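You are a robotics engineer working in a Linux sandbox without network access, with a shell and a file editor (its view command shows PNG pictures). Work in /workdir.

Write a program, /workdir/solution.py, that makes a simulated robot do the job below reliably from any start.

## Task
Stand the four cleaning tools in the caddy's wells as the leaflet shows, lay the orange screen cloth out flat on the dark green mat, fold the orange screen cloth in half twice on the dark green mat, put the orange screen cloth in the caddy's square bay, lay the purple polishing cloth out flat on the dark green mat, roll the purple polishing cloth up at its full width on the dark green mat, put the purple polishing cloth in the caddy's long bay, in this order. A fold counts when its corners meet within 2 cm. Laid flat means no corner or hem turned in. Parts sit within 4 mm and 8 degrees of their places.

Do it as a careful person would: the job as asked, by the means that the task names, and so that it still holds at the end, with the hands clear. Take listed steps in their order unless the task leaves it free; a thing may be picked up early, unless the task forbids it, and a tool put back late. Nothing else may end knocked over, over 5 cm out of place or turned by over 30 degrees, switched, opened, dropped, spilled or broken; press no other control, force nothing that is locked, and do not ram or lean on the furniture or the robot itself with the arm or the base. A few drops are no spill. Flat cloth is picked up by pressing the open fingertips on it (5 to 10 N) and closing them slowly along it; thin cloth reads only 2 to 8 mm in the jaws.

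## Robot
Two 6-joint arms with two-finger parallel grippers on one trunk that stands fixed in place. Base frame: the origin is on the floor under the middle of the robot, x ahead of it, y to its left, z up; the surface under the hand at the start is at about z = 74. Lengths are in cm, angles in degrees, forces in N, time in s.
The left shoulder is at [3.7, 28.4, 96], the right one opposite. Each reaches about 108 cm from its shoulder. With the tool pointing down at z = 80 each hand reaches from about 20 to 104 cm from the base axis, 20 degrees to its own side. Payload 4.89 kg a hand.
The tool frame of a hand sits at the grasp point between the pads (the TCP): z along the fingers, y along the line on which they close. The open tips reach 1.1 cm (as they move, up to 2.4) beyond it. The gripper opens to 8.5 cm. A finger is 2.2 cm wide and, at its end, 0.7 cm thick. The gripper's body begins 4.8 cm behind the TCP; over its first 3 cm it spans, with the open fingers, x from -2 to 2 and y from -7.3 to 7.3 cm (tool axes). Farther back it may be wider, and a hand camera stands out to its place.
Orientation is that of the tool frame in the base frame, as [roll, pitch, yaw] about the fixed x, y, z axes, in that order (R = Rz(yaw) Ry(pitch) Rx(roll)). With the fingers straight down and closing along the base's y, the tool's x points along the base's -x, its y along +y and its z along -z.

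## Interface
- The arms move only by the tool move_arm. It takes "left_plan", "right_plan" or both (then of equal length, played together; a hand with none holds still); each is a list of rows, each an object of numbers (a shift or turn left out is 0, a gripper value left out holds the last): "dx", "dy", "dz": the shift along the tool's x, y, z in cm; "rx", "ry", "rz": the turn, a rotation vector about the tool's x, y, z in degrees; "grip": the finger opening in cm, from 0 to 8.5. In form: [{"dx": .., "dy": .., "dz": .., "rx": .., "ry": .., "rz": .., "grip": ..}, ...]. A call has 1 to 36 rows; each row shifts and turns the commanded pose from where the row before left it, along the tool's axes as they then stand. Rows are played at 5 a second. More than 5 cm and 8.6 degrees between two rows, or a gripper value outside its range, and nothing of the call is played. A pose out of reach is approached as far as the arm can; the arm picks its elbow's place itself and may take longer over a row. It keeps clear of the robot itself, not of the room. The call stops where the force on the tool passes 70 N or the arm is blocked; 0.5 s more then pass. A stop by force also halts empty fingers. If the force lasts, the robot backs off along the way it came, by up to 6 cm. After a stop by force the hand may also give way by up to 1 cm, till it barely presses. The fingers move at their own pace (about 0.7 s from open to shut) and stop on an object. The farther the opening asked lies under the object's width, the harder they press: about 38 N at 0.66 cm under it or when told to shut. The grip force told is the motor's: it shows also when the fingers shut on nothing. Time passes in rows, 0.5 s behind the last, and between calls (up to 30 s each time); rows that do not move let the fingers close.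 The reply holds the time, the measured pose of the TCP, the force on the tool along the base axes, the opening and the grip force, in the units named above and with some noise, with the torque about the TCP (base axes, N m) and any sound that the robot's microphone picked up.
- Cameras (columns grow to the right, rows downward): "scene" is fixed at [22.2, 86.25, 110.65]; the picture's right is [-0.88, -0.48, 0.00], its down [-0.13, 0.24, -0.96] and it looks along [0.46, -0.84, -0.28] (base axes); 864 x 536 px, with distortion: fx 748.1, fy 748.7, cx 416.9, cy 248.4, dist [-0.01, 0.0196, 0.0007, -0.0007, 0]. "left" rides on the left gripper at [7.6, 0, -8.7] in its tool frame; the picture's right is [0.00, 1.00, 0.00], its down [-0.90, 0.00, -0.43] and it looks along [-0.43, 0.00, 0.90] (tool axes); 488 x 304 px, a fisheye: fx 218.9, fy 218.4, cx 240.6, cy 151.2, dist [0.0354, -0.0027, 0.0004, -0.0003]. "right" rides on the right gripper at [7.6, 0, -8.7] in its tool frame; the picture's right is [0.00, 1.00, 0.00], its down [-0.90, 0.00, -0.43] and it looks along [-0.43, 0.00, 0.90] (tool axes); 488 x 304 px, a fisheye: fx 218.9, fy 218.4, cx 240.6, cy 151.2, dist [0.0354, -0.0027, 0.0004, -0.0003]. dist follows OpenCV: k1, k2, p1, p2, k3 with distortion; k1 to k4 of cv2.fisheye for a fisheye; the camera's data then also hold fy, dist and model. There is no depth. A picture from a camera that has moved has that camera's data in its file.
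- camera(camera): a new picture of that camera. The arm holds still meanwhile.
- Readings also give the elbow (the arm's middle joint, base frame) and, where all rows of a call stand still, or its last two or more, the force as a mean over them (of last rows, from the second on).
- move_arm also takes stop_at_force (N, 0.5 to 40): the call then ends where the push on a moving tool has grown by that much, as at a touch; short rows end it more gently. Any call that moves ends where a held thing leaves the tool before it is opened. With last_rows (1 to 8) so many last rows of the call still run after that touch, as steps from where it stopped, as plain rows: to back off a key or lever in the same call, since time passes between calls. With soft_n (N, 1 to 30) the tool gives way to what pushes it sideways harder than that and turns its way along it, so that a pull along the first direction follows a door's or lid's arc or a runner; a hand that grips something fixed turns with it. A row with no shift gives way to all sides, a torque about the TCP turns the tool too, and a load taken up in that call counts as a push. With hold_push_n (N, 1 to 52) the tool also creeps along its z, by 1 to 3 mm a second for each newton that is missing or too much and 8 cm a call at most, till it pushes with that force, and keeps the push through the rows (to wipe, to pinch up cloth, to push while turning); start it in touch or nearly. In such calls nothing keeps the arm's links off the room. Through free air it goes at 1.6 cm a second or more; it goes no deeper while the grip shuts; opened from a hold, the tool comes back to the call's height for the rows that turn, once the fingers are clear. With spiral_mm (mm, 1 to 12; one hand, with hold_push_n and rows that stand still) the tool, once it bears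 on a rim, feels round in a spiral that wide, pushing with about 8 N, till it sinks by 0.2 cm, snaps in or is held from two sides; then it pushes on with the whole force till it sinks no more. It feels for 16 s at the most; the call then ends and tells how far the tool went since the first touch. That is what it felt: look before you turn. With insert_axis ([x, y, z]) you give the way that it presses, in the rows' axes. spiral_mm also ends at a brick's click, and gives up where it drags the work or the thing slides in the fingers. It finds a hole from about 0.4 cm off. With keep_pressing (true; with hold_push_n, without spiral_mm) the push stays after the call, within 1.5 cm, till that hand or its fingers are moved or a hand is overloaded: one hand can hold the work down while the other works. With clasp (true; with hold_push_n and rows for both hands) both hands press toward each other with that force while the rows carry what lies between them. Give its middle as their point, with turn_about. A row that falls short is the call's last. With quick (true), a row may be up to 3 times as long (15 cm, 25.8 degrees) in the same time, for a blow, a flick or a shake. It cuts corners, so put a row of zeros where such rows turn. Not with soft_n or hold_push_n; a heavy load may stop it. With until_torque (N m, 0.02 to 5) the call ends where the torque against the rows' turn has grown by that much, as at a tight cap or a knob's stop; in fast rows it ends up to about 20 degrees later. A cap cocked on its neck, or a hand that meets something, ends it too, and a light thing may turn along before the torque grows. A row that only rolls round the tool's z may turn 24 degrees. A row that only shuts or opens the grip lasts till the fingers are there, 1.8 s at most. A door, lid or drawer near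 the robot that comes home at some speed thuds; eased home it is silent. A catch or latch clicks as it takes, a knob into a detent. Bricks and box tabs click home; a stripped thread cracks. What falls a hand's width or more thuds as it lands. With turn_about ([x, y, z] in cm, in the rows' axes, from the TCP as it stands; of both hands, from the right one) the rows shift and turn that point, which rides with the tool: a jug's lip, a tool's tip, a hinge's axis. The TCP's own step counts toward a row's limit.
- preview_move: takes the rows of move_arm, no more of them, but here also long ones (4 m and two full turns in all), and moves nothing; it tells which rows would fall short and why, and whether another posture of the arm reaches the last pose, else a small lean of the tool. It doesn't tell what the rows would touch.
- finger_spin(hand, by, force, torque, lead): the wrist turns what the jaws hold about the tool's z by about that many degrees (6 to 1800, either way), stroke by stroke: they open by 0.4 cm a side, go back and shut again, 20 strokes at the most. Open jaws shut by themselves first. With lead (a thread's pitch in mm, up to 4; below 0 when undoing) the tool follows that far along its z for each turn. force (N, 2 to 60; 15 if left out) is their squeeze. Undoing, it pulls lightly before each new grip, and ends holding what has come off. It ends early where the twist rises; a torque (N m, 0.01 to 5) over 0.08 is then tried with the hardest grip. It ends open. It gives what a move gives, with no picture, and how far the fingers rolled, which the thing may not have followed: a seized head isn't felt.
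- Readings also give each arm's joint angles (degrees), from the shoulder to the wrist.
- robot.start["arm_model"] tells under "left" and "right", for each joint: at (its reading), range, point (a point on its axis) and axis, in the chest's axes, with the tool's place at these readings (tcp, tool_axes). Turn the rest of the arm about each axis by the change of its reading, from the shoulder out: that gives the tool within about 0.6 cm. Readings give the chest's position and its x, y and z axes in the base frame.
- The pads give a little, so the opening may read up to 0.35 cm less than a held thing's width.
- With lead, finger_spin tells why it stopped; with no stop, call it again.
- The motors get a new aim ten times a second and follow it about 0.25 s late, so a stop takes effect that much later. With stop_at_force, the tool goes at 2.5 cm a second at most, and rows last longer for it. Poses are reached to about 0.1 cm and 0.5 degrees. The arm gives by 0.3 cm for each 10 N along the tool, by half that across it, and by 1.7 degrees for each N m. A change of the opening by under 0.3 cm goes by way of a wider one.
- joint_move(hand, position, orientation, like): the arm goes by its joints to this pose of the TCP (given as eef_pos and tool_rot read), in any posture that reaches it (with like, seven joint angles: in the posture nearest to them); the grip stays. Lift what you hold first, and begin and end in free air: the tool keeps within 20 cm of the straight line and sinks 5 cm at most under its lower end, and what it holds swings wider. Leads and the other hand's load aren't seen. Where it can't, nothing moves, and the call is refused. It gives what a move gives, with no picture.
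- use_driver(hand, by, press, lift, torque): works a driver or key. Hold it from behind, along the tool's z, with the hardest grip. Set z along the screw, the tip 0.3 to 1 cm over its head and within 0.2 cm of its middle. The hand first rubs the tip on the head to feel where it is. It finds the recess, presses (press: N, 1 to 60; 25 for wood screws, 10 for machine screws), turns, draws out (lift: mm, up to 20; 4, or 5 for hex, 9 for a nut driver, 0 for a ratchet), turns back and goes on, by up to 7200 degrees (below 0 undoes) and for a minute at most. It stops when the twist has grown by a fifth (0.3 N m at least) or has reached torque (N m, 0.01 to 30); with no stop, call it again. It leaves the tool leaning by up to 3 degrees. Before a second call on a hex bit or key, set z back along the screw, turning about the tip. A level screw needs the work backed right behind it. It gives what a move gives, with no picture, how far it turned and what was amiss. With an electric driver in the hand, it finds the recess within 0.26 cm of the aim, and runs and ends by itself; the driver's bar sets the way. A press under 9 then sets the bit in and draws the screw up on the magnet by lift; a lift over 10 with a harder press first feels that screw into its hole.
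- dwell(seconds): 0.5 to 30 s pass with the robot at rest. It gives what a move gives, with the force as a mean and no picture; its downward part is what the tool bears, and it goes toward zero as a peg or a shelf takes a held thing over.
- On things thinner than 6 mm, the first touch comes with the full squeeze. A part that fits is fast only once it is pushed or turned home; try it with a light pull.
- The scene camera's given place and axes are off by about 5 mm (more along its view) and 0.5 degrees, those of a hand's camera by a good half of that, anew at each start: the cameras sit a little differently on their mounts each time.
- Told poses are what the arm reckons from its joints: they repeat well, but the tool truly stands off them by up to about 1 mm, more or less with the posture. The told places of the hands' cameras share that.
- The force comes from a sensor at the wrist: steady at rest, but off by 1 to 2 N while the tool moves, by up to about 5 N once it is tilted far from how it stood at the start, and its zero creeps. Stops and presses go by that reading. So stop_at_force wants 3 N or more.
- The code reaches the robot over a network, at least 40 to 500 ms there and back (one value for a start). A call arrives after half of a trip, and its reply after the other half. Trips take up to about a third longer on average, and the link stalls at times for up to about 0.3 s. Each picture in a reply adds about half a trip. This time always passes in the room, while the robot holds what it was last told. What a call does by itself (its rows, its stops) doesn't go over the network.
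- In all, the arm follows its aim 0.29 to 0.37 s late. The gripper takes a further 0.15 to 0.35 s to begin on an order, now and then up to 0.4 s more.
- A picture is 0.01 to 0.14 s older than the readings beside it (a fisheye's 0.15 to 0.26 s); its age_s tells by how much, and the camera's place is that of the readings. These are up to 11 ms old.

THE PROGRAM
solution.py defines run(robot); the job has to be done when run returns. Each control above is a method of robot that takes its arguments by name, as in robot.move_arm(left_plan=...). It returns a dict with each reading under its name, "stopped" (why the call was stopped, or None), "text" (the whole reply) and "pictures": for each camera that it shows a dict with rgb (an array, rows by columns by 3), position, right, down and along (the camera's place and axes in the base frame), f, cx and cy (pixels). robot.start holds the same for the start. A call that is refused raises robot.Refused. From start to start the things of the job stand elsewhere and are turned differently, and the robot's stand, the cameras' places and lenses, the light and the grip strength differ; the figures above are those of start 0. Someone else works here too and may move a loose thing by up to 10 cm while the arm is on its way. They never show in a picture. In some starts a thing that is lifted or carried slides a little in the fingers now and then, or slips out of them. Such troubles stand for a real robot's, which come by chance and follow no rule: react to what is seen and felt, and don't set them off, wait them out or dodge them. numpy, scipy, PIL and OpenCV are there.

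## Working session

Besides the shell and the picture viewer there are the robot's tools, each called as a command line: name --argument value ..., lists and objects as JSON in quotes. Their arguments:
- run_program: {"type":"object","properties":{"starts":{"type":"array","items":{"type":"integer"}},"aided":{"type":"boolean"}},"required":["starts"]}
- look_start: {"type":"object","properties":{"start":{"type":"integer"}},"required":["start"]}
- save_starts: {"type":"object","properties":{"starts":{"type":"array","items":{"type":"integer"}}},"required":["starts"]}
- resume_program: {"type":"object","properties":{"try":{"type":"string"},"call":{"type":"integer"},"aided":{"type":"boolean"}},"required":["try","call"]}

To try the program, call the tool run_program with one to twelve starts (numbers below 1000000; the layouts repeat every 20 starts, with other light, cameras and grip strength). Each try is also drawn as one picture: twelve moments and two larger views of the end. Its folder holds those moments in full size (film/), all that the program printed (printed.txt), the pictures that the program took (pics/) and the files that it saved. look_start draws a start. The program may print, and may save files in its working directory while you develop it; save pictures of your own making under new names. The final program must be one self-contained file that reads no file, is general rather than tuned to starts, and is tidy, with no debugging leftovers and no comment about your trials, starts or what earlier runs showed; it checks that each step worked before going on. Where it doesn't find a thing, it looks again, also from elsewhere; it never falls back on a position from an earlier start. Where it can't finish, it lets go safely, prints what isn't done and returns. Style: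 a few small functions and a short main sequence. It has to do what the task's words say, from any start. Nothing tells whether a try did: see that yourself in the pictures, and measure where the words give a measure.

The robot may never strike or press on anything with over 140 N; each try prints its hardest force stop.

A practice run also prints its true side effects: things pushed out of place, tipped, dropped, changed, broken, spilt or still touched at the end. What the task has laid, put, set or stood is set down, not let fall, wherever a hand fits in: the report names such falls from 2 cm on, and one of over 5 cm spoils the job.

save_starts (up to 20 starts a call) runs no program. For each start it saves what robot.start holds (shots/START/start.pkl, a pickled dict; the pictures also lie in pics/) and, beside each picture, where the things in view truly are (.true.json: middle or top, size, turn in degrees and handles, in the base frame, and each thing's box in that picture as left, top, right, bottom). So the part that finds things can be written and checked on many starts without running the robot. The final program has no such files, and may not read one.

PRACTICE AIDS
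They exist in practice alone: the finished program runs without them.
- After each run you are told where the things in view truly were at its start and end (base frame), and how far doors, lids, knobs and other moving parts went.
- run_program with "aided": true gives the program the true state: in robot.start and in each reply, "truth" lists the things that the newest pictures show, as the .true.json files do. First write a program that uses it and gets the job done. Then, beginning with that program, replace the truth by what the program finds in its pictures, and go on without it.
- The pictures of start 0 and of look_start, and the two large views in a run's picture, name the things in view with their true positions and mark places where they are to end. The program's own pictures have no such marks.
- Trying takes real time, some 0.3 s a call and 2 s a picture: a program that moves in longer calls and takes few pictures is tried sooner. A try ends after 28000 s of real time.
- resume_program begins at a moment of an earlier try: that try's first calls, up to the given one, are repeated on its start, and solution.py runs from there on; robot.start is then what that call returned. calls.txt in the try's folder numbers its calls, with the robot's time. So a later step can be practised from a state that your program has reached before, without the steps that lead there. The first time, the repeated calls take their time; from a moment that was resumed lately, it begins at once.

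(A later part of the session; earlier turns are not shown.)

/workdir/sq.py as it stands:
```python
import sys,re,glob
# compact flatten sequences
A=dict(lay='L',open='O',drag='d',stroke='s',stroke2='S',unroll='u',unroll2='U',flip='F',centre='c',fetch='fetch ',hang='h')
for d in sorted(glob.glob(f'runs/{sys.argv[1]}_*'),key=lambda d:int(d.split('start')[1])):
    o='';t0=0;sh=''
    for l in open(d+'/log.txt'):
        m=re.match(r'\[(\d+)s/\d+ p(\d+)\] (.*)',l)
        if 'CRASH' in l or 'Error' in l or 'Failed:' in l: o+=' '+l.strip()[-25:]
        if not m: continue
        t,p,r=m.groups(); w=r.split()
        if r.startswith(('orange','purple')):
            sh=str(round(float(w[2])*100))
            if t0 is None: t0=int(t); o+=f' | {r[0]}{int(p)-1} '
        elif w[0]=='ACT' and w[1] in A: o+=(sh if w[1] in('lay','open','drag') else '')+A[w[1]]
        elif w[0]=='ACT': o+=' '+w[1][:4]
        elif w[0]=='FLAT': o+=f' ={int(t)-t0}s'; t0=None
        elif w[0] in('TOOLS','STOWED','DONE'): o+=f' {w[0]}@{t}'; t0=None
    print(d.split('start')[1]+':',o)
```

run_program --starts '[82,83,86,89,91,92,93,94,95,96,98,99]' --aided true

```text
start 82: the program ran to its end; ended at 1963 s after 810 calls; force stops 0; side effects: none; picture: runs/061_start82/film.png
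truly, at the start (base frame, cm): cleaning caddy middle [73.5, -53.9, 75.7], turned -83.0 degrees; swab tube middle [74.9, -35.2, 78.2], turned 59.0 degrees; screen cleaner bottle middle [56.1, -11.0, 80.2], turned 67.0 degrees; keyboard brush middle [62.3, -25.3, 80.0], turned -96.0 degrees; air blower middle [75.1, -11.6, 80.3], turned 6.0 degrees; orange screen cloth middle [60.1, 30.3, 75.9], its own corners [[62.0, 32.5, 74.1], [66.4, 24.0, 74.1], [60.7, 19.6, 78.1], [50.6, 35.0, 74.1]], 31% lying open; dark green mat top [69.8, -3.0, 74.0], turned -90.0 degrees; caddy's square bay top [66.7, -50.6, 74.4], turned -83.0 degrees; purple polishing cloth middle [82.9, 28.0, 75.7], its own corners [[78.0, 26.1, 74.1], [80.6, 16.6, 74.1], [89.4, 21.3, 75.1], [85.7, 34.3, 74.1]], 32% lying open; caddy's long bay top [74.6, -62.6, 74.4], turned -83.0 degrees
truly, at the end (base frame, cm): cleaning caddy middle [73.5, -53.9, 75.7], turned -83.0 degrees; swab tube middle [78.0, -47.0, 78.6], turned 60.0 degrees; screen cleaner bottle middle [84.5, -42.3, 80.6], turned 67.0 degrees; keyboard brush middle [79.0, -55.2, 80.4], turned -96.0 degrees; air blower middle [84.9, -50.5, 80.7], turned 36.0 degrees; orange screen cloth middle [66.9, -50.8, 75.0], its own corners [[71.4, -43.6, 75.7], [71.0, -43.6, 74.7], [71.9, -43.9, 74.5], [71.3, -43.8, 74.6]], 25% lying open; dark green mat top [69.8, -3.0, 74.0], turned -90.0 degrees; caddy's square bay top [66.6, -50.6, 74.4], turned -83.0 degrees; purple polishing cloth middle [76.1, -62.7, 75.9], its own corners [[87.3, -60.6, 77.3], [67.0, -63.3, 75.1], [64.5, -59.9, 74.5], [86.9, -62.9, 74.5]], 21% lying open; caddy's long bay top [74.6, -62.6, 74.4], turned -83.0 degrees
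The orange screen cloth is in its bay, though perhaps out of true by 0.5 cm.
The purple polishing cloth is in its bay.
The caddy is packed.

start 83: the program ran to its end; ended at 2686 s after 1134 calls; force stops 0; side effects: none; picture: runs/061_start83/film.png
truly, at the start (base frame, cm): cleaning caddy middle [65.0, -50.5, 75.7], turned -11.0 degrees; swab tube middle [56.2, -8.7, 78.2], turned -101.0 degrees; screen cleaner bottle middle [44.2, -15.2, 80.2], turned -6.0 degrees; keyboard brush middle [63.8, -26.7, 80.0], turned -86.0 degrees; air blower middle [60.2, -18.9, 80.3], turned -165.0 degrees; orange screen cloth middle [53.6, 33.8, 76.2], its own corners [[56.2, 34.4, 74.1], [57.6, 26.8, 74.1], [57.4, 25.1, 74.1], [46.6, 41.1, 74.1]], 20% lying open; dark green mat top [59.8, -3.0, 74.0], turned -90.0 degrees; caddy's square bay top [59.7, -56.0, 74.4], turned -11.0 degrees; purple polishing cloth middle [81.8, 25.9, 75.8], its own corners [[75.7, 25.4, 74.1], [76.1, 15.3, 74.1], [85.3, 16.9, 74.1], [88.4, 30.3, 74.5]], 34% lying open; caddy's long bay top [73.6, -52.1, 74.4], turned -11.0 degrees; leaflet middle [93.7, -28.0, 87.3], turned -95.0 degrees
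truly, at the end (base frame, cm): cleaning caddy middle [65.0, -50.5, 75.7], turned -11.0 degrees; swab tube middle [59.9, -44.0, 78.6], turned -101.0 degrees; screen cleaner bottle middle [57.5, -36.4, 80.6], turned -16.0 degrees; keyboard brush middle [67.9, -45.5, 80.4], turned -86.0 degrees; air blower middle [65.2, -38.6, 80.7], turned 175.0 degrees; orange screen cloth middle [60.0, -55.3, 75.1], its own corners [[66.2, -52.3, 74.8], [66.4, -51.8, 75.3], [67.6, -51.6, 74.5], [67.6, -51.8, 76.5]], 26% lying open; dark green mat top [59.8, -3.0, 74.0], turned -90.0 degrees; caddy's square bay top [59.7, -56.0, 74.4], turned -11.0 degrees; purple polishing cloth middle [73.6, -53.3, 76.0], its own corners [[69.6, -64.9, 74.5], [79.0, -43.2, 74.5], [76.3, -41.6, 74.5], [72.2, -64.3, 75.4]], 21% lying open; caddy's long bay top [73.6, -52.1, 74.4], turned -11.0 degrees; leaflet middle [93.7, -28.0, 87.3], turned -95.0 degrees
The orange screen cloth is in its bay, though perhaps out of true by 1.5 cm.
Stopped, because the purple polishing cloth would not lie flat. Not done: rolling and stowing the purple cloth.

start 86: the program ran to its end; ended at 2470 s after 1040 calls; force stops 0; side effects: none; picture: runs/061_start86/film.png
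truly, at the start (base frame, cm): cleaning caddy middle [56.6, -46.6, 75.7], turned -126.0 degrees; swab tube middle [46.9, -5.4, 78.2], turned 106.0 degrees; screen cleaner bottle middle [63.6, -13.6, 80.2], turned 27.0 degrees; keyboard brush middle [43.9, -21.9, 80.0], turned -63.0 degrees; air blower middle [64.3, 8.2, 80.3], turned -87.0 degrees; orange screen cloth middle [45.6, 26.4, 76.1], its own corners [[48.2, 26.7, 74.1], [45.8, 18.7, 74.1], [48.2, 16.8, 74.1], [39.9, 35.7, 74.1]], 23% lying open; dark green mat top [54.8, 2.0, 74.0], turned -90.0 degrees; caddy's square bay top [53.9, -39.5, 74.4], turned -126.0 degrees; purple polishing cloth middle [68.0, 31.7, 75.9], its own corners [[63.9, 30.1, 74.1], [67.4, 20.6, 74.3], [73.2, 26.0, 76.0], [68.1, 41.2, 76.5]], 28% lying open; caddy's long bay top [51.5, -53.7, 74.4], turned -126.0 degrees; leaflet middle [90.3, -26.1, 87.3], turned -87.0 degrees
truly, at the end (base frame, cm): cleaning caddy middle [56.6, -46.6, 75.7], turned -126.0 degrees; swab tube middle [64.6, -44.8, 78.6], turned 106.0 degrees; screen cleaner bottle middle [72.5, -45.9, 80.6], turned 28.0 degrees; keyboard brush middle [59.8, -51.5, 80.4], turned -63.0 degrees; air blower middle [67.3, -51.9, 80.7], turned -97.0 degrees; orange screen cloth middle [55.0, -39.5, 74.9], its own corners [[61.5, -38.7, 74.5], [63.2, -37.3, 75.0], [63.3, -38.0, 75.2], [60.9, -37.6, 74.5]], 26% lying open; dark green mat top [54.8, 2.0, 74.0], turned -90.0 degrees; caddy's square bay top [53.9, -39.5, 74.4], turned -126.0 degrees; purple polishing cloth middle [50.2, -52.4, 75.7], its own corners [[58.4, -60.8, 74.5], [42.4, -46.6, 75.3], [39.7, -46.7, 76.1], [57.4, -55.3, 75.5]], 22% lying open; caddy's long bay top [51.5, -53.7, 74.4], turned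 -126.0 degrees
The orange screen cloth is in its bay, though perhaps out of true by 0.2 cm.
The purple polishing cloth is in its bay, though perhaps out of true by 0.1 cm.
The caddy is packed.

start 89: the program ran to its end; ended at 1167 s after 465 calls; force stops 0; side effects: none; picture: runs/061_start89/film.png
truly, at the start (base frame, cm): cleaning caddy middle [72.6, -38.5, 75.7], turned 42.0 degrees; swab tube middle [73.7, 8.4, 78.2], turned -65.0 degrees; screen cleaner bottle middle [87.1, -6.2, 80.2], turned -12.0 degrees; keyboard brush middle [66.5, -14.4, 80.0], turned -122.0 degrees; air blower middle [92.3, -12.8, 80.3], turned -95.0 degrees; orange screen cloth middle [62.6, 47.3, 76.0], its own corners [[64.3, 49.6, 74.1], [68.8, 41.8, 74.1], [69.0, 38.3, 76.2], [52.9, 51.4, 74.1]], 27% lying open; dark green mat top [69.8, 12.0, 74.0], turned -90.0 degrees; caddy's square bay top [73.7, -46.1, 74.4], turned 42.0 degrees; purple polishing cloth middle [86.8, 42.4, 75.7], its own corners [[81.3, 42.2, 74.1], [84.4, 32.5, 74.1], [90.2, 34.7, 75.4], [93.2, 49.5, 74.1]], 29% lying open; caddy's long bay top [79.1, -32.6, 74.4], turned 42.0 degrees
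truly, at the end (base frame, cm): cleaning caddy middle [72.5, -38.7, 75.7], turned 41.0 degrees; swab tube middle [64.3, -38.8, 78.6], turned -66.0 degrees; screen cleaner bottle middle [56.7, -36.1, 80.6], turned -9.0 degrees; keyboard brush middle [70.4, -33.4, 80.4], turned -122.0 degrees; air blower middle [63.2, -31.2, 80.7], turned -100.0 degrees; orange screen cloth middle [72.7, -46.3, 75.0], its own corners [[64.1, -45.9, 76.1], [65.0, -46.7, 74.9], [65.8, -46.3, 74.5], [65.0, -46.2, 77.0]], 25% lying open; dark green mat top [69.8, 12.0, 74.0], turned -90.0 degrees; caddy's square bay top [73.6, -46.2, 74.4], turned 41.0 degrees; purple polishing cloth middle [79.7, -34.6, 76.0], its own corners [[88.0, -42.8, 75.1], [71.1, -28.9, 75.9], [70.0, -28.7, 77.5], [86.1, -41.1, 74.5]], 19% lying open; caddy's long bay top [79.0, -32.9, 74.4], turned 41.0 degrees; leaflet middle [106.8, -6.7, 87.3], turned -90.0 degrees
The orange screen cloth is in its bay.
The purple polishing cloth is in its bay.
The caddy is packed.

start 91: the program ran to its end; ended at 1566 s after 677 calls; force stops 0; side effects: none; picture: runs/061_start91/film.png
truly, at the start (base frame, cm): cleaning caddy middle [78.9, -41.0, 75.7], turned -127.0 degrees; swab tube middle [76.4, -4.2, 78.2], turned -86.0 degrees; screen cleaner bottle middle [85.9, -13.7, 80.2], turned -130.0 degrees; keyboard brush middle [69.8, -14.8, 80.0], turned -68.0 degrees; air blower middle [85.3, 8.1, 80.3], turned 76.0 degrees; orange screen cloth middle [68.4, 44.4, 76.4], its own corners [[70.6, 43.8, 74.1], [66.9, 36.2, 74.1], [64.7, 37.5, 74.8], [61.9, 53.6, 74.2]], 19% lying open; dark green mat top [74.8, 7.0, 74.0], turned -90.0 degrees; caddy's square bay top [76.3, -33.9,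 74.4], turned -127.0 degrees; purple polishing cloth middle [91.3, 37.1, 76.0], its own corners [[88.4, 34.1, 74.1], [92.3, 27.8, 74.9], [99.1, 33.6, 74.1], [89.4, 36.1, 78.0]], 22% lying open; caddy's long bay top [73.6, -48.1, 74.4], turned -127.0 degrees
truly, at the end (base frame, cm): cleaning caddy middle [78.9, -41.0, 75.7], turned -127.0 degrees; swab tube middle [86.9, -39.2, 78.6], turned -87.0 degrees; screen cleaner bottle middle [94.8, -40.3, 80.6], turned -130.0 degrees; keyboard brush middle [82.0, -45.8, 80.4], turned -68.0 degrees; air blower middle [89.5, -46.5, 80.7], turned 26.0 degrees; orange screen cloth middle [77.7, -33.0, 74.9], its own corners [[85.3, -32.2, 74.9], [86.1, -32.1, 74.5], [85.6, -31.2, 74.8], [84.2, -32.9, 74.5]], 26% lying open; dark green mat top [74.8, 7.0, 74.0], turned -90.0 degrees; caddy's square bay top [76.3, -33.8, 74.4], turned -127.0 degrees; purple polishing cloth middle [74.9, -48.5, 75.9], its own corners [[66.8, -38.9, 74.5], [82.6, -55.7, 74.5], [84.1, -55.8, 75.5], [65.3, -42.6, 77.2]], 19% lying open; caddy's long bay top [73.7, -48.0, 74.4], turned -127.0 degrees
The orange screen cloth is in its bay.
The purple polishing cloth is in its bay.
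The caddy is packed.

start 92: the program ran to its end; ended at 1419 s after 623 calls; force stops 0; side effects: none; picture: runs/061_start92/film.png
truly, at the start (base frame, cm): cleaning caddy middle [73.7, -50.7, 75.7], turned -88.0 degrees; swab tube middle [69.5, -10.3, 78.2], turned -5.0 degrees; screen cleaner bottle middle [77.1, -12.3, 80.2], turned 83.0 degrees; keyboard brush middle [69.8, -25.5, 80.0], turned -61.0 degrees; air blower middle [80.7, 1.3, 80.3], turned 143.0 degrees; orange screen cloth middle [64.7, 32.8, 76.2], its own corners [[66.5, 32.8, 74.3], [66.6, 24.1, 74.1], [63.5, 24.5, 74.1], [57.5, 40.6, 74.1]], 22% lying open; dark green mat top [69.8, -3.0, 74.0], turned -90.0 degrees; caddy's square bay top [67.1, -46.7, 74.4], turned -88.0 degrees; purple polishing cloth middle [88.7, 28.8, 75.6], its own corners [[83.5, 25.5, 74.1], [87.3, 16.3, 74.2], [93.5, 22.4, 75.5], [92.9, 33.8, 74.1]], 33% lying open; caddy's long bay top [74.0, -59.4, 74.4], turned -88.0 degrees
truly, at the end (base frame, cm): cleaning caddy middle [73.7, -50.7, 75.7], turned -88.0 degrees; swab tube middle [78.7, -44.3, 78.6], turned -5.0 degrees; screen cleaner bottle middle [85.6, -40.2, 80.6], turned 83.0 degrees; keyboard brush middle [79.1, -52.5, 80.4], turned -62.0 degrees; air blower middle [85.3, -48.2, 80.7], turned 173.0 degrees; orange screen cloth middle [67.0, -46.4, 75.0], its own corners [[72.9, -40.6, 74.7], [71.4, -41.6, 74.5], [73.4, -40.9, 76.0], [73.5, -40.9, 75.4]], 26% lying open; dark green mat top [69.8, -3.0, 74.0], turned -90.0 degrees; caddy's square bay top [67.1, -46.7, 74.4], turned -88.0 degrees; purple polishing cloth middle [75.0, -59.9, 76.1], its own corners [[86.7, -59.0, 74.5], [67.4, -61.8, 77.1], [62.8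, -57.6, 74.5], [84.6, -60.3, 74.5]], 20% lying open; caddy's long bay top [74.0, -59.4, 74.4], turned -88.0 degrees
The orange screen cloth is in its bay.
The purple polishing cloth is in its bay.
The caddy is packed.

start 93: the program ran to its end; ended at 1298 s after 503 calls; force stops 0; side effects: none; picture: runs/061_start93/film.png
truly, at the start (base frame, cm): cleaning caddy middle [70.4, -39.9, 75.7], turned 13.0 degrees; swab tube middle [55.9, -5.5, 78.2], turned 91.0 degrees; screen cleaner bottle middle [84.0, -12.9, 80.2], turned 78.0 degrees; keyboard brush middle [61.2, -18.4, 80.0], turned -108.0 degrees; air blower middle [75.2, -10.1, 80.3], turned 107.0 degrees; orange screen cloth middle [61.7, 40.3, 76.2], its own corners [[64.0, 40.3, 74.1], [62.0, 31.5, 74.1], [59.5, 32.8, 74.6], [56.0, 49.4, 74.1]], 19% lying open; dark green mat top [69.8, 7.0, 74.0], turned -90.0 degrees; caddy's square bay top [67.7, -47.1, 74.4], turned 13.0 degrees; purple polishing cloth middle [86.2, 35.0, 75.9], its own corners [[81.6, 34.4, 74.1], [85.8, 25.0, 74.1], [93.4, 28.2, 74.1], [87.1, 35.3, 81.4]], 29% lying open; caddy's long bay top [78.9, -38.0, 74.4], turned 13.0 degrees; leaflet middle [104.9, -7.6, 87.3], turned -89.0 degrees
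truly, at the end (base frame, cm): cleaning caddy middle [70.4, -39.9, 75.7], turned 13.0 degrees; swab tube middle [63.2, -36.0, 78.6], turned 91.0 degrees; screen cleaner bottle middle [57.9, -30.0, 80.6], turned 78.0 degrees; keyboard brush middle [71.1, -34.2, 80.4], turned -108.0 degrees; air blower middle [65.7, -28.8, 80.7], turned 56.0 degrees; orange screen cloth middle [66.9, -46.8, 75.0], its own corners [[59.8, -42.4, 76.1], [60.8, -43.3, 74.5], [59.3, -44.0, 75.7], [59.4, -43.9, 74.7]], 26% lying open; dark green mat top [69.8, 7.0, 74.0], turned -90.0 degrees; caddy's square bay top [67.7, -47.1, 74.4], turned 13.0 degrees; purple polishing cloth middle [79.4, -38.8, 76.0], its own corners [[77.7, -50.7, 75.9], [75.5, -28.6, 74.5], [75.9, -27.6, 76.7], [80.9, -46.4, 78.2]], 20% lying open; caddy's long bay top [78.9, -38.0, 74.4], turned 13.0 degrees; leaflet middle [104.9, -7.6, 87.3], turned -89.0 degrees
The orange screen cloth is in its bay.
The purple polishing cloth is in its bay.
The caddy is packed.

start 94: the program ran to its end; ended at 2131 s after 821 calls; force stops 0; side effects: none; picture: runs/061_start94/film.png
truly, at the start (base frame, cm): cleaning caddy middle [67.0, -48.9, 75.7], turned -104.0 degrees; swab tube middle [68.1, -14.6, 78.2], turned 92.0 degrees; screen cleaner bottle middle [67.0, -21.9, 80.2], turned -141.0 degrees; keyboard brush middle [62.9, -28.6, 80.0], turned -86.0 degrees; air blower middle [76.1, -8.4, 80.3], turned 62.0 degrees; orange screen cloth middle [55.5, 25.9, 76.1], its own corners [[57.5, 25.9, 74.1], [54.5, 17.5, 74.1], [55.7, 18.1, 74.3], [48.9, 35.0, 74.1]], 19% lying open; dark green mat top [64.8, -3.0, 74.0], turned -90.0 degrees; caddy's square bay top [61.8, -43.3, 74.4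], turned -104.0 degrees; purple polishing cloth middle [83.0, 26.4, 75.9], its own corners [[76.5, 25.1, 74.1], [76.6, 17.5, 76.4], [88.2, 18.6, 74.3], [93.1, 37.1, 74.1]], 32% lying open; caddy's long bay top [64.9, -57.4, 74.4], turned -104.0 degrees; leaflet middle [98.4, -33.0, 87.3], turned -94.0 degrees
truly, at the end (base frame, cm): cleaning caddy middle [67.0, -48.9, 75.7], turned -104.0 degrees; swab tube middle [73.6, -44.1, 78.6], turned 52.0 degrees; screen cleaner bottle middle [81.4, -42.0, 80.6], turned -151.0 degrees; keyboard brush middle [71.7, -52.1, 80.4], turned -86.0 degrees; air blower middle [78.9, -49.6, 80.7], turned 73.0 degrees; orange screen cloth middle [61.6, -43.4, 74.9], its own corners [[67.1, -49.8, 74.7], [67.3, -49.5, 74.8], [66.9, -49.3, 76.1], [65.6, -49.2, 74.5]], 26% lying open; dark green mat top [64.8, -3.0, 74.0], turned -90.0 degrees; caddy's square bay top [61.8, -43.3, 74.4], turned -104.0 degrees; purple polishing cloth middle [64.2, -56.7, 76.4], its own corners [[52.6, -56.0, 75.4], [72.3, -60.2, 75.8], [73.3, -61.4, 74.5], [54.8, -53.7, 74.5]], 19% lying open; caddy's long bay top [64.9, -57.4, 74.4], turned -104.0 degrees; leaflet middle [98.4, -33.0, 87.3], turned -94.0 degrees
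The orange screen cloth is in its bay.
The purple polishing cloth is in its bay, though perhaps out of true by 0.4 cm.
The caddy is packed.

start 95: the program ran to its end; ended at 2310 s after 865 calls; force stops 0; side effects: none; picture: runs/061_start95/film.png
truly, at the start (base frame, cm): cleaning caddy middle [67.0, -50.6, 75.7], turned -172.0 degrees; swab tube middle [62.5, -15.5, 78.2], turned -136.0 degrees; screen cleaner bottle middle [84.8, -18.5, 80.2], turned -155.0 degrees; keyboard brush middle [68.2, -24.7, 80.0], turned -87.0 degrees; air blower middle [60.3, -8.5, 80.3], turned -67.0 degrees; orange screen cloth middle [57.6, 31.8, 76.0], its own corners [[59.6, 32.2, 74.3], [59.6, 24.3, 74.1], [61.9, 22.5, 77.4], [49.8, 39.8, 74.1]], 24% lying open; dark green mat top [64.8, -3.0, 74.0], turned -90.0 degrees; caddy's square bay top [70.4, -43.7, 74.4], turned -172.0 degrees; purple polishing cloth middle [78.8, 24.2, 76.0], its own corners [[74.2, 22.5, 74.1], [79.5, 13.8, 74.1], [85.6, 19.6, 76.0], [76.3, 22.6, 77.8]], 24% lying open; caddy's long bay top [58.4, -51.8, 74.4], turned -172.0 degrees
truly, at the end (base frame, cm): cleaning caddy middle [66.7, -50.4, 75.7], turned -173.0 degrees; swab tube middle [73.5, -55.1, 78.6], turned -118.0 degrees; screen cleaner bottle middle [78.1, -61.7, 80.6], turned -155.0 degrees; keyboard brush middle [65.4, -56.0, 80.4], turned -88.0 degrees; air blower middle [70.0, -62.0, 80.7], turned -59.0 degrees; orange screen cloth middle [69.7, -43.8, 74.9], its own corners [[66.2, -51.0, 75.7], [66.7, -50.9, 75.3], [65.6, -51.4, 74.5], [65.4, -49.0, 74.5]], 27% lying open; dark green mat top [64.8, -3.0, 74.0], turned -90.0 degrees; caddy's square bay top [70.1, -43.6, 74.4], turned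 -173.0 degrees; purple polishing cloth middle [58.1, -50.9, 75.9], its own corners [[55.6, -38.4, 75.5], [58.0, -58.6, 74.5], [59.2, -62.0, 74.6], [56.8, -41.5, 77.1]], 21% lying open; caddy's long bay top [58.0, -51.5, 74.4], turned -173.0 degrees
The orange screen cloth is in its bay, though perhaps out of true by 0.6 cm.
The purple polishing cloth is in its bay.
The caddy is packed.

start 96: the program ran to its end; ended at 2776 s after 1144 calls; force stops 0; side effects: none; picture: runs/061_start96/film.png
truly, at the start (base frame, cm): cleaning caddy middle [59.9, -47.3, 75.7], turned 106.0 degrees; swab tube middle [42.9, -24.0, 78.2], turned -36.0 degrees; screen cleaner bottle middle [64.7, -21.9, 80.2], turned -175.0 degrees; keyboard brush middle [49.5, -24.3, 80.0], turned -102.0 degrees; air blower middle [72.2, -22.7, 80.3], turned 90.0 degrees; orange screen cloth middle [49.4, 30.2, 76.3], its own corners [[51.5, 30.8, 74.1], [50.7, 21.9, 74.1], [47.9, 22.5, 75.2], [41.5, 37.9, 74.1]], 17% lying open; dark green mat top [54.8, -3.0, 74.0], turned -90.0 degrees; caddy's square bay top [67.2, -49.6, 74.4], turned 106.0 degrees; purple polishing cloth middle [71.6, 26.2, 75.6], its own corners [[66.6, 24.6, 74.1], [70.5, 14.9, 74.1], [77.2, 20.0, 74.9], [73.9, 38.7, 74.1]], 33% lying open; caddy's long bay top [57.4, -39.0, 74.4], turned 106.0 degrees; leaflet middle [90.3, -23.9, 87.3], turned -90.0 degrees
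truly, at the end (base frame, cm): cleaning caddy middle [60.1, -47.3, 75.7], turned 106.0 degrees; swab tube middle [56.5, -54.8, 78.6], turned -35.0 degrees; screen cleaner bottle middle [51.0, -60.5, 80.6], turned -174.0 degrees; keyboard brush middle [54.3, -47.0, 80.4], turned -101.0 degrees; air blower middle [49.3, -52.6, 80.7], turned 130.0 degrees; orange screen cloth middle [67.1, -48.9, 75.0], its own corners [[59.7, -45.7, 76.2], [59.5, -46.1, 74.8], [60.1, -48.6, 75.1], [61.5, -46.9, 74.5]], 26% lying open; dark green mat top [54.8, -3.0, 74.0], turned -90.0 degrees; caddy's square bay top [67.4, -49.6, 74.4], turned 106.0 degrees; purple polishing cloth middle [58.2, -39.1, 75.8], its own corners [[67.9, -36.2, 74.5], [46.2, -39.0, 74.8], [46.3, -42.8, 75.3], [69.0, -35.4, 76.6]], 22% lying open; caddy's long bay top [57.6, -38.9, 74.4], turned 106.0 degrees
The orange screen cloth is in its bay, though perhaps out of true by 1.5 cm.
Stopped, because the purple polishing cloth would not lie flat. Not done: rolling and stowing the purple cloth.

start 98: the program ran to its end; ended at 2502 s after 1046 calls; force stops 0; side effects: none; picture: runs/061_start98/film.png
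truly, at the start (base frame, cm): cleaning caddy middle [72.4, -34.1, 75.7], turned -95.0 degrees; swab tube middle [77.5, -6.0, 78.2], turned -124.0 degrees; screen cleaner bottle middle [65.3, -13.0, 80.2], turned 72.0 degrees; keyboard brush middle [70.7, -16.0, 80.0], turned -90.0 degrees; air blower middle [92.1, -14.9, 80.3], turned 2.0 degrees; orange screen cloth middle [67.4, 43.4, 76.1], its own corners [[70.4, 44.3, 74.1], [72.1, 36.3, 74.1], [69.4, 31.6, 76.4], [56.5, 50.1, 74.2]], 33% lying open; dark green mat top [74.8, 7.0, 74.0], turned -90.0 degrees; caddy's square bay top [66.4, -29.3, 74.4], turned -95.0 degrees; purple polishing cloth middle [90.8, 45.7, 75.9], its own corners [[86.8, 42.5, 74.1], [91.2, 36.1, 76.7], [98.4, 41.6, 74.1], [89.6, 49.5, 80.1]], 30% lying open; caddy's long bay top [71.6, -42.8, 74.4], turned -95.0 degrees
truly, at the end (base frame, cm): cleaning caddy middle [72.4, -34.1, 75.7], turned -95.0 degrees; swab tube middle [78.3, -28.3, 78.6], turned -124.0 degrees; screen cleaner bottle middle [85.6, -25.2, 80.6], turned 72.0 degrees; keyboard brush middle [77.5, -36.5, 80.4], turned -90.0 degrees; air blower middle [84.3, -33.1, 80.7], turned 12.0 degrees; orange screen cloth middle [67.0, -28.7, 74.9], its own corners [[74.1, -24.3, 74.9], [72.6, -24.1, 74.5], [73.2, -23.8, 75.3], [73.1, -23.4, 74.5]], 26% lying open; dark green mat top [74.8, 7.0, 74.0], turned -90.0 degrees; caddy's square bay top [66.4, -29.3, 74.4], turned -95.0 degrees; purple polishing cloth middle [70.0, -42.3, 75.9], its own corners [[58.3, -40.7, 74.5], [78.8, -44.9, 74.5], [81.9, -41.6, 76.1], [60.1, -40.7, 76.3]], 18% lying open; caddy's long bay top [71.6, -42.8, 74.4], turned -95.0 degrees
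The orange screen cloth is in its bay, though perhaps out of true by 1.5 cm.
The purple polishing cloth is in its bay.
The caddy is packed.

start 99: the program ran to its end; ended at 271 s after 189 calls; force stops 0; side effects: none; picture: runs/061_start99/film.png
truly, at the start (base frame, cm): cleaning caddy middle [57.8, -54.0, 75.7], turned -96.0 degrees; swab tube middle [48.2, -25.7, 78.2], turned 35.0 degrees; screen cleaner bottle middle [58.2, -27.6, 80.2], turned 84.0 degrees; keyboard brush middle [44.9, -32.9, 80.0], turned -93.0 degrees; air blower middle [54.3, -17.7, 80.3], turned -113.0 degrees; orange screen cloth middle [48.7, 27.4, 76.0], its own corners [[51.9, 27.5, 74.1], [54.2, 19.0, 74.1], [50.0, 17.3, 75.0], [39.0, 34.9, 74.1]], 30% lying open; dark green mat top [54.8, -8.0, 74.0], turned -90.0 degrees; caddy's square bay top [51.9, -49.1, 74.4], turned -96.0 degrees; purple polishing cloth middle [71.9, 22.6, 75.7], its own corners [[66.6, 19.9, 74.1], [73.9, 11.3, 74.2], [80.5, 17.0, 74.1], [79.6, 31.5, 74.1]], 34% lying open; caddy's long bay top [56.8, -62.7, 74.4], turned -96.0 degrees; leaflet middle [86.5, -19.0, 87.3], turned -89.0 degrees
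truly, at the end (base frame, cm): cleaning caddy middle [56.4, -56.0, 75.7], turned -94.0 degrees; swab tube middle [54.3, -47.1, 75.7], turned 137.0 degrees; screen cleaner bottle middle [65.1, -51.9, 78.2], turned -126.0 degrees; keyboard brush middle [52.0, -65.6, 75.5], turned -85.0 degrees; air blower middle [54.3, -17.7, 80.3], turned -113.0 degrees; orange screen cloth middle [48.7, 27.4, 76.0], its own corners [[51.9, 27.5, 74.1], [54.2, 19.0, 74.1], [50.0, 17.3, 75.0], [39.0, 34.9, 74.1]], 30% lying open; dark green mat top [54.8, -8.0, 74.0], turned -90.0 degrees; caddy's square bay top [50.3, -51.4, 74.4], turned -94.0 degrees; purple polishing cloth middle [71.9, 22.6, 75.7], its own corners [[66.6, 19.9, 74.1], [73.9, 11.3, 74.2], [80.5, 17.0, 74.1], [79.6, 31.5, 74.1]], 34% lying open; caddy's long bay top [55.8, -64.8, 74.4], turned -94.0 degrees
Stopped, because the keyboard brush does not stand in its well. Not done: standing the tools in their wells; folding and stowing the orange cloth; rolling and stowing the purple cloth.
```

```bash
cd /workdir; python3 sq.py 061; python3 lc.py 061 FELT | cut -c1-100 | awk '{print}' ; cut -c1-220 runs/061_start99/log.txt
```

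```text
82:  TOOLS@189 | o35 32Oh32Ohhh45L51L57L72Ohh42L45L22Ohh33Ohh36L82L97dssus =898s fold fold | o85 33Ohh45L81L91d =215s fold fold bay STOWED@1524 | p108 28Oh55L =127s roll bay STOWED@1962 DONE@1962
83:  TOOLS@175 | o35 20Ohh47L50L50L51Oh58L95d =399s fold fold draw | o61 29Ohhh76L93dss =276s fold fold draw | o83 27Oh54L95d =131s fold | o94 92ds =40s fold fold draw | o104 27Oh49L91d =124s fold fold draw | o121 28Oh51L82L90dsc =211s fold fold bay STOWED@2095 | p145 30Ohhh56L88d =238s roll bay  cloth would not lie flat
86:  TOOLS@196 | o35 23Ohh42L50L82L97d =275s fold fold draw | o58 28Oh50L90dssc =181s fold fold draw | o77 29Oh51L85L92ds =223s fold fold draw bay STOWED@1342 | p103 26Oh59L =105s roll bay | p134 fetch 16Ohh51L62L63L78L97dssusF92dSs =529s roll bay STOWED@2469 DONE@2469
89:  TOOLS@249 | o35 27Oh43L94ds =162s fold fold draw bay STOWED@643 | p58 27Ohh57L98d =222s roll bay STOWED@1164 DONE@1164
91:  TOOLS@179 | o35 20Oh49L50L72L98ds =249s fold | o49 53L60L95dSSUs =195s fold | o61 53L95d =54s fold fold bay STOWED@912 | p75 22Oh22Oh55L95dssusF91dSs =380s roll bay STOWED@1564 DONE@1564
92:  TOOLS@181 | o35 22Ohhh31Ohhh46L93d =308s fold fold | o56 37L78L96ds =141s fold fold draw bay STOWED@893 | p76 31Oh56L85L95d =197s roll bay STOWED@1418 DONE@1418
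93:  TOOLS@216 | o35 20Ohh56L91d =175s fold fold bay STOWED@571 | p55 27Oh35Oh25Ohh58L87dSS92L97d =444s roll bay STOWED@1295 DONE@1295
94:  TOOLS@206 | o35 20Ohhh49L54L83L =325s fold fold bay STOWED@704 | p60 29Ohh55L82L93dssusF93dS =456s roll bay | p108 fetch 21Ohhh28Ohh56L88L97d =374s roll bay STOWED@2129 DONE@2129
95:  TOOLS@229 | o35 25Oh42L42L89ds =239s fold fold bay | o57 fetch 18Ohh47L87ds =266s fold | o72 52L58L90dssu =168s fold | o82 52L38L37L41Oh43L90ds =295s fold fold draw bay STOWED@1661 | p110 22Ohh91L98d =203s roll bay STOWED@2308 DONE@2308
96:  TOOLS@196 | o35 18Oh47L69L98d =195s fold fold | o47 33Oh51L =120s fold fold bay | o63 fetch 26Ohh47L52L51L52Oh51L80L97dssusF90dSs =599s fold fold bay | o104 fetch 22Ohh47L43L66L94ds =290s fold fold draw | o128 28Oh38L85L96d =186s fold fold draw bay STOWED@2253 | p151 32Ohh59L92d =165s roll bay  cloth would not lie flat
98:  TOOLS@176 | o36 29Oh43L46L47L49Oh39L69L95dscs =445s fold fold draw | o68 28Oh46L46L97ds =181s fold fold draw | o86 27Oh42L95ds =153s fold fold bay | o105 fetch 23Ohh46L95d37L35Oh49L88dsS89L97ds =551s fold fold bay STOWED@2052 | p143 28Ohh57L =180s roll bay STOWED@2500 DONE@2500
99:  oes not stand in its well
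   101 FELT (0.1,1.3,-0.1) (-0.3,0.3,0.1) (0.3,0.6,0.7) 1.3/1.3 1.71
       107 FELT (-6.0,5.4,0.2) | (0.2,0.6,-0.1) (-0.2,-0.3,0.1) (-0.2,0.1,1.1) 0.9/1.3 0.59 
   57 FELT (-0.3,0.1,0.2) (-1.1,1.3,0.0) (-1.1,0.1,1.3) 1.7/1.8 2.34
   60 FELT (-0.2,0.7,0.1) (-1.2,2.1,0.0) (-1.1,1.5,1.1) 2.4/2.4 2.48
   78 FELT (-0.7,-1.1,0.7) (-0.0,-1.4,1.9) (-0.4,-2.8,1.9) 2.8/3.4 4.23
   81 FELT (-0.5,-0.3,0.2) (0.1,0.1,1.5) (-0.5,-0.4,0.7) 0.8/1.5 3.92
   100 FELT (0.8,1.8,0.5) (-0.7,0.0,0.0) (-0.1,-0.2,0.9) 2.3/2.4 3.33
   103 FELT (1.4,4.2,0.6) (-0.4,2.8,0.0) (-0.1,2.8,0.8) 4.4/4.5 2.88
   116 FELT (2.6,1.2,0.4) (2.0,-0.1,0.3) (0.2,-1.8,1.9) 3.8/4.1 4.28
   119 FELT (2.9,1.2,0.0) (2.3,1.1,0.0) (-0.0,0.0,1.3) 3.1/3.4 3.65
   138 FELT (-0.3,-0.5,0.4) (-1.3,0.0,0.1) (-0.5,-1.0,1.8) 1.3/2.1 2.75
       144 FELT (-5.8,4.9,0.4) | (-0.1,0.5,0.5) (-1.2,0.9,-0.3) (-1.3,0.7,1.7) 1.6/2.3 3.07 
   53 FELT (1.1,1.3,-0.5) (-0.3,1.0,0.4) (-0.6,0.4,0.6) 1.9/2.2 2.97
   56 FELT (1.2,1.3,-0.2) (-0.4,2.1,0.1) (-0.5,2.0,0.2) 2.1/2.1 2.71
   73 FELT (-0.5,-0.6,0.0) (0.5,1.9,0.3) (-0.3,-0.3,0.6) 2.7/2.7 4.51
   76 FELT (-0.5,-0.4,0.1) (0.2,2.1,0.1) (-1.0,0.6,0.3) 2.6/2.6 3.38
   93 FELT (-0.5,0.2,0.3) (0.2,-0.3,0.9) (0.7,0.4,1.5) 1.2/1.7 2.52
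   96 FELT (-0.5,1.1,0.0) (0.3,1.0,0.6) (0.4,2.1,0.9) 2.1/2.3 2.03
       102 FELT (-5.6,4.5,0.1) | (0.5,1.1,0.0) (-1.7,1.8,0.5) (-1.1,2.2,0.7) 2.4/2.5 1.4 
   48 FELT (-0.4,-0.5,0.0) (-0.5,-0.2,0.7) (0.3,-2.7,1.5) 2.7/3.1 2.12
   51 FELT (-0.5,-0.2,0.1) (-0.5,0.9,0.3) (0.2,-0.8,1.5) 1.8/2.2 1.53
       57 FELT (-5.8,5.1,0.1) | (-0.9,0.2,0.4) (-1.0,1.4,1.6) (-0.5,0.6,2.5) 1.7/2.6 0.54 
   68 FELT (0.0,-0.8,0.2) (-0.3,0.1,0.0) (-0.4,-0.8,0.9) 0.9/1.3 1.44
       74 FELT (-5.2,5.8,0.1) | (-1.2,0.5,0.4) (-1.8,1.1,0.0) (-2.2,0.1,0.3) 2.2/2.2 0.86 
   66 FELT (-0.1,0.3,0.1) (-0.9,-0.5,0.9) (-0.1,-1.3,1.1) 1.6/1.9 2.71
   69 FELT (-0.1,0.4,0.1) (-0.7,0.2,0.7) (0.1,0.1,1.2) 0.8/1.2 1.53
       75 FELT (-4.5,5.0,0.1) | (-1.5,0.9,0.2) (-2.1,0.6,0.9) (-2.0,0.6,1.5) 2.2/2.6 0.63 
   48 FELT (0.3,0.3,1.0) (-0.7,-0.6,0.2) (-0.3,-0.6,0.5) 1.3/1.6 1.35
       54 FELT (-5.8,5.0,0.1) | (-0.8,1.1,1.6) (-1.5,-0.3,0.2) (-1.6,-0.4,1.2) 1.7/2.1 1.31 
   53 FELT (0.1,0.4,0.2) (-0.2,0.5,0.3) (0.2,0.1,1.1) 0.6/1.1 1.8
       59 FELT (-5.0,5.1,0.1) | (-0.2,1.6,0.2) (0.1,1.7,0.3) (0.3,1.3,1.6) 1.7/2.1 0.41 
   51 FELT (-0.2,0.4,0.4) (-0.4,0.3,0.7) (-0.2,-0.1,1.2) 0.5/1.2 1.04
   100 FELT (0.4,1.4,0.5) (1.1,0.1,0.4) (0.8,-0.3,0.8) 1.7/1.8 2.34
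   103 FELT (0.3,1.6,0.0) (1.1,1.1,0.3) (0.8,1.0,0.5) 1.6/1.6 1.49
       109 FELT (-5.4,4.7,0.1) | (-0.1,2.4,0.0) (1.1,2.0,0.8) (0.6,2.1,1.2) 2.4/2.5 2.21 
   57 FELT (-0.2,0.0,0.8) (-0.7,-0.3,0.7) (-0.8,-1.1,1.2) 1.4/1.8 1.53
   98 FELT (-0.2,0.3,0.2) (-0.4,-0.1,0.8) (0.5,-0.3,1.4) 0.9/1.5 1.35
   123 FELT (-1.7,2.8,0.3) (-3.9,0.7,0.0) (-3.4,-1.0,1.8) 4.2/4.4 4.95
   126 FELT (-1.4,3.0,0.3) (-3.9,1.6,0.1) (-3.8,-0.4,1.6) 4.2/4.4 4.23
   141 FELT (2.2,0.0,0.2) (-0.4,-0.3,0.6) (-0.1,-0.7,0.9) 2.6/2.6 3.11
   144 FELT (2.2,-0.1,0.3) (-0.0,0.1,1.0) (-0.1,-0.4,1.2) 2.3/2.5 2.17
       150 FELT (-4.2,4.9,0.1) | (1.2,1.8,0.6) (-1.3,1.7,0.3) (-1.7,1.4,1.7) 2.9/3.1 1.8 
   64 FELT (-0.3,0.3,0.2) (-0.5,0.0,1.0) (-0.2,-0.2,1.1) 0.5/1.1 2.07
   67 FELT (-0.4,0.8,0.0) (-0.8,1.5,0.7) (-0.5,1.5,0.9) 1.7/1.8 2.66
   82 FELT (-0.3,3.0,0.2) (-2.1,1.5,0.9) (-1.4,2.2,0.9) 3.0/3.0 3.38
   85 FELT (-0.1,3.3,0.0) (-2.2,2.4,0.5) (-1.7,3.1,0.5) 3.5/3.6 3.02
   98 FELT (-1.3,2.1,0.3) (-1.6,1.6,0.9) (-1.6,1.3,1.0) 2.5/2.5 1.67
   136 FELT (0.5,0.8,0.2) (-0.4,0.3,-0.1) (-0.1,-0.1,0.8) 1.1/1.2 1.99
       142 FELT (-5.6,5.6,0.1) | (0.1,1.6,0.4) (-0.7,0.4,0.0) (-0.4,0.6,0.8) 1.6/1.7 0.23 
[39s/60 p13] swab tube 0.83 true-est [-0.2  -0.12] z [74.0, 82.5] tilt 0
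[45s/63 p13] width 2.59
[55s/74 p16] over well [0.0, 0.02] 0.96 true-est [-0.23  0.06] z [80.4, 88.9] tilt 0
[59s/77 p16] down [0.11, -0.03, 0.5]
[65s/82 p17] seated 0.76 0 true-est [-0.12 -0.02] z [74.4, 82.9] tilt 0
[70s/88 p19] screen cleaner bottle 0.58 true-est [-0.2  -0.02] z [74.0, 86.4] tilt 0
[79s/93 p19] width 3.57
[89s/102 p22] over well [0.05, 0.09] 0.95 true-est [-0.19  0.09] z [80.4, 92.8] tilt 0
[93s/107 p22] down [-0.02, -0.02, 0.52]
[99s/111 p23] seated 0.71 0 true-est [-0.22 -0.08] z [74.4, 86.8] tilt 0
[105s/116 p25] keyboard brush 0.56 true-est [-0.25 -0.11] z [74.0, 86.1] tilt 0
[112s/120 p25] width 2.31
   STOP 121.3 stopped in row 4 (right hand): the held thing left the tool; the commanded pose is now the measured one
[127s/132 p28] seated 0.08 1.5 true-est [-9.62 -3.58] z [73.8, 77.1] tilt 88
[131s/135 p29] seated 0.07 0 true-est [-9.61 -3.65] z [73.8, 77.1] tilt 88
[137s/138 p30] seated 0.04 0 true-est [-9.53 -3.57] z [73.8, 77.1] tilt 88
[144s/144 p32] fallen keyboard brush [59.8, -60.47, 74.87] 176.0 [-0.42, -0.91, 0.0] true-est [-0.27 -0.05] z [73.8, 77.1] tilt 88
[152s/149 p32] width 2.17
   STOP 154.4 stopped in row 6 (right hand): the held thing left the tool; the commanded pose is now the measured one
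   TXT 157.2 heard: thud
[163s/158 p34] fallen keyboard brush [58.17, -65.83, 74.87] 180.0 [-0.42, -0.91, 0.0] true-est [-0.12  0.23] z [73.9, 77.1] tilt 88
[172s/163 p34] width 0.53
[181s/169 p36] fallen keyboard brush [58.31, -65.8, 74.87] 180.0 [-0.42, -0.91, 0.0] true-est [-0.26  0.2 ] z [73.9, 77.1] tilt 88
[190s/173 p36] width 0.56
[199s/180 p38] fallen keyboard brush [58.24, -65.78, 74.87] 180.0 [-0.42, -0.91, 0.0] true-est [-0.19  0.18] z [73.9, 77.1] tilt 88
[208s/186 p38] width 0.49
[216s/192 p40] fallen keyboard brush [58.26, -65.95, 74.87] 178.0 [-0.42, -0.91, 0.0] true-est [-0.21  0.14] z [73.9, 77.1] tilt 88
[225s/197 p40] width 0.49
[235s/203 p42] fallen keyboard brush [58.15, -65.89, 74.87] 178.0 [-0.42, -0.91, 0.0] true-est [-0.11  0.08] z [73.9, 77.1] tilt 88
[243s/208 p42] width 0.59
[252s/214 p44] fallen keyboard brush [58.23, -65.8, 74.87] 180.0 [-0.42, -0.91, 0.0] true-est [-0.18  0.2 ] z [73.9, 77.1] tilt 88
[261s/219 p44] width 0.59
[270s/225 p46] Failed: the keyboard brush does not stand in its well
```

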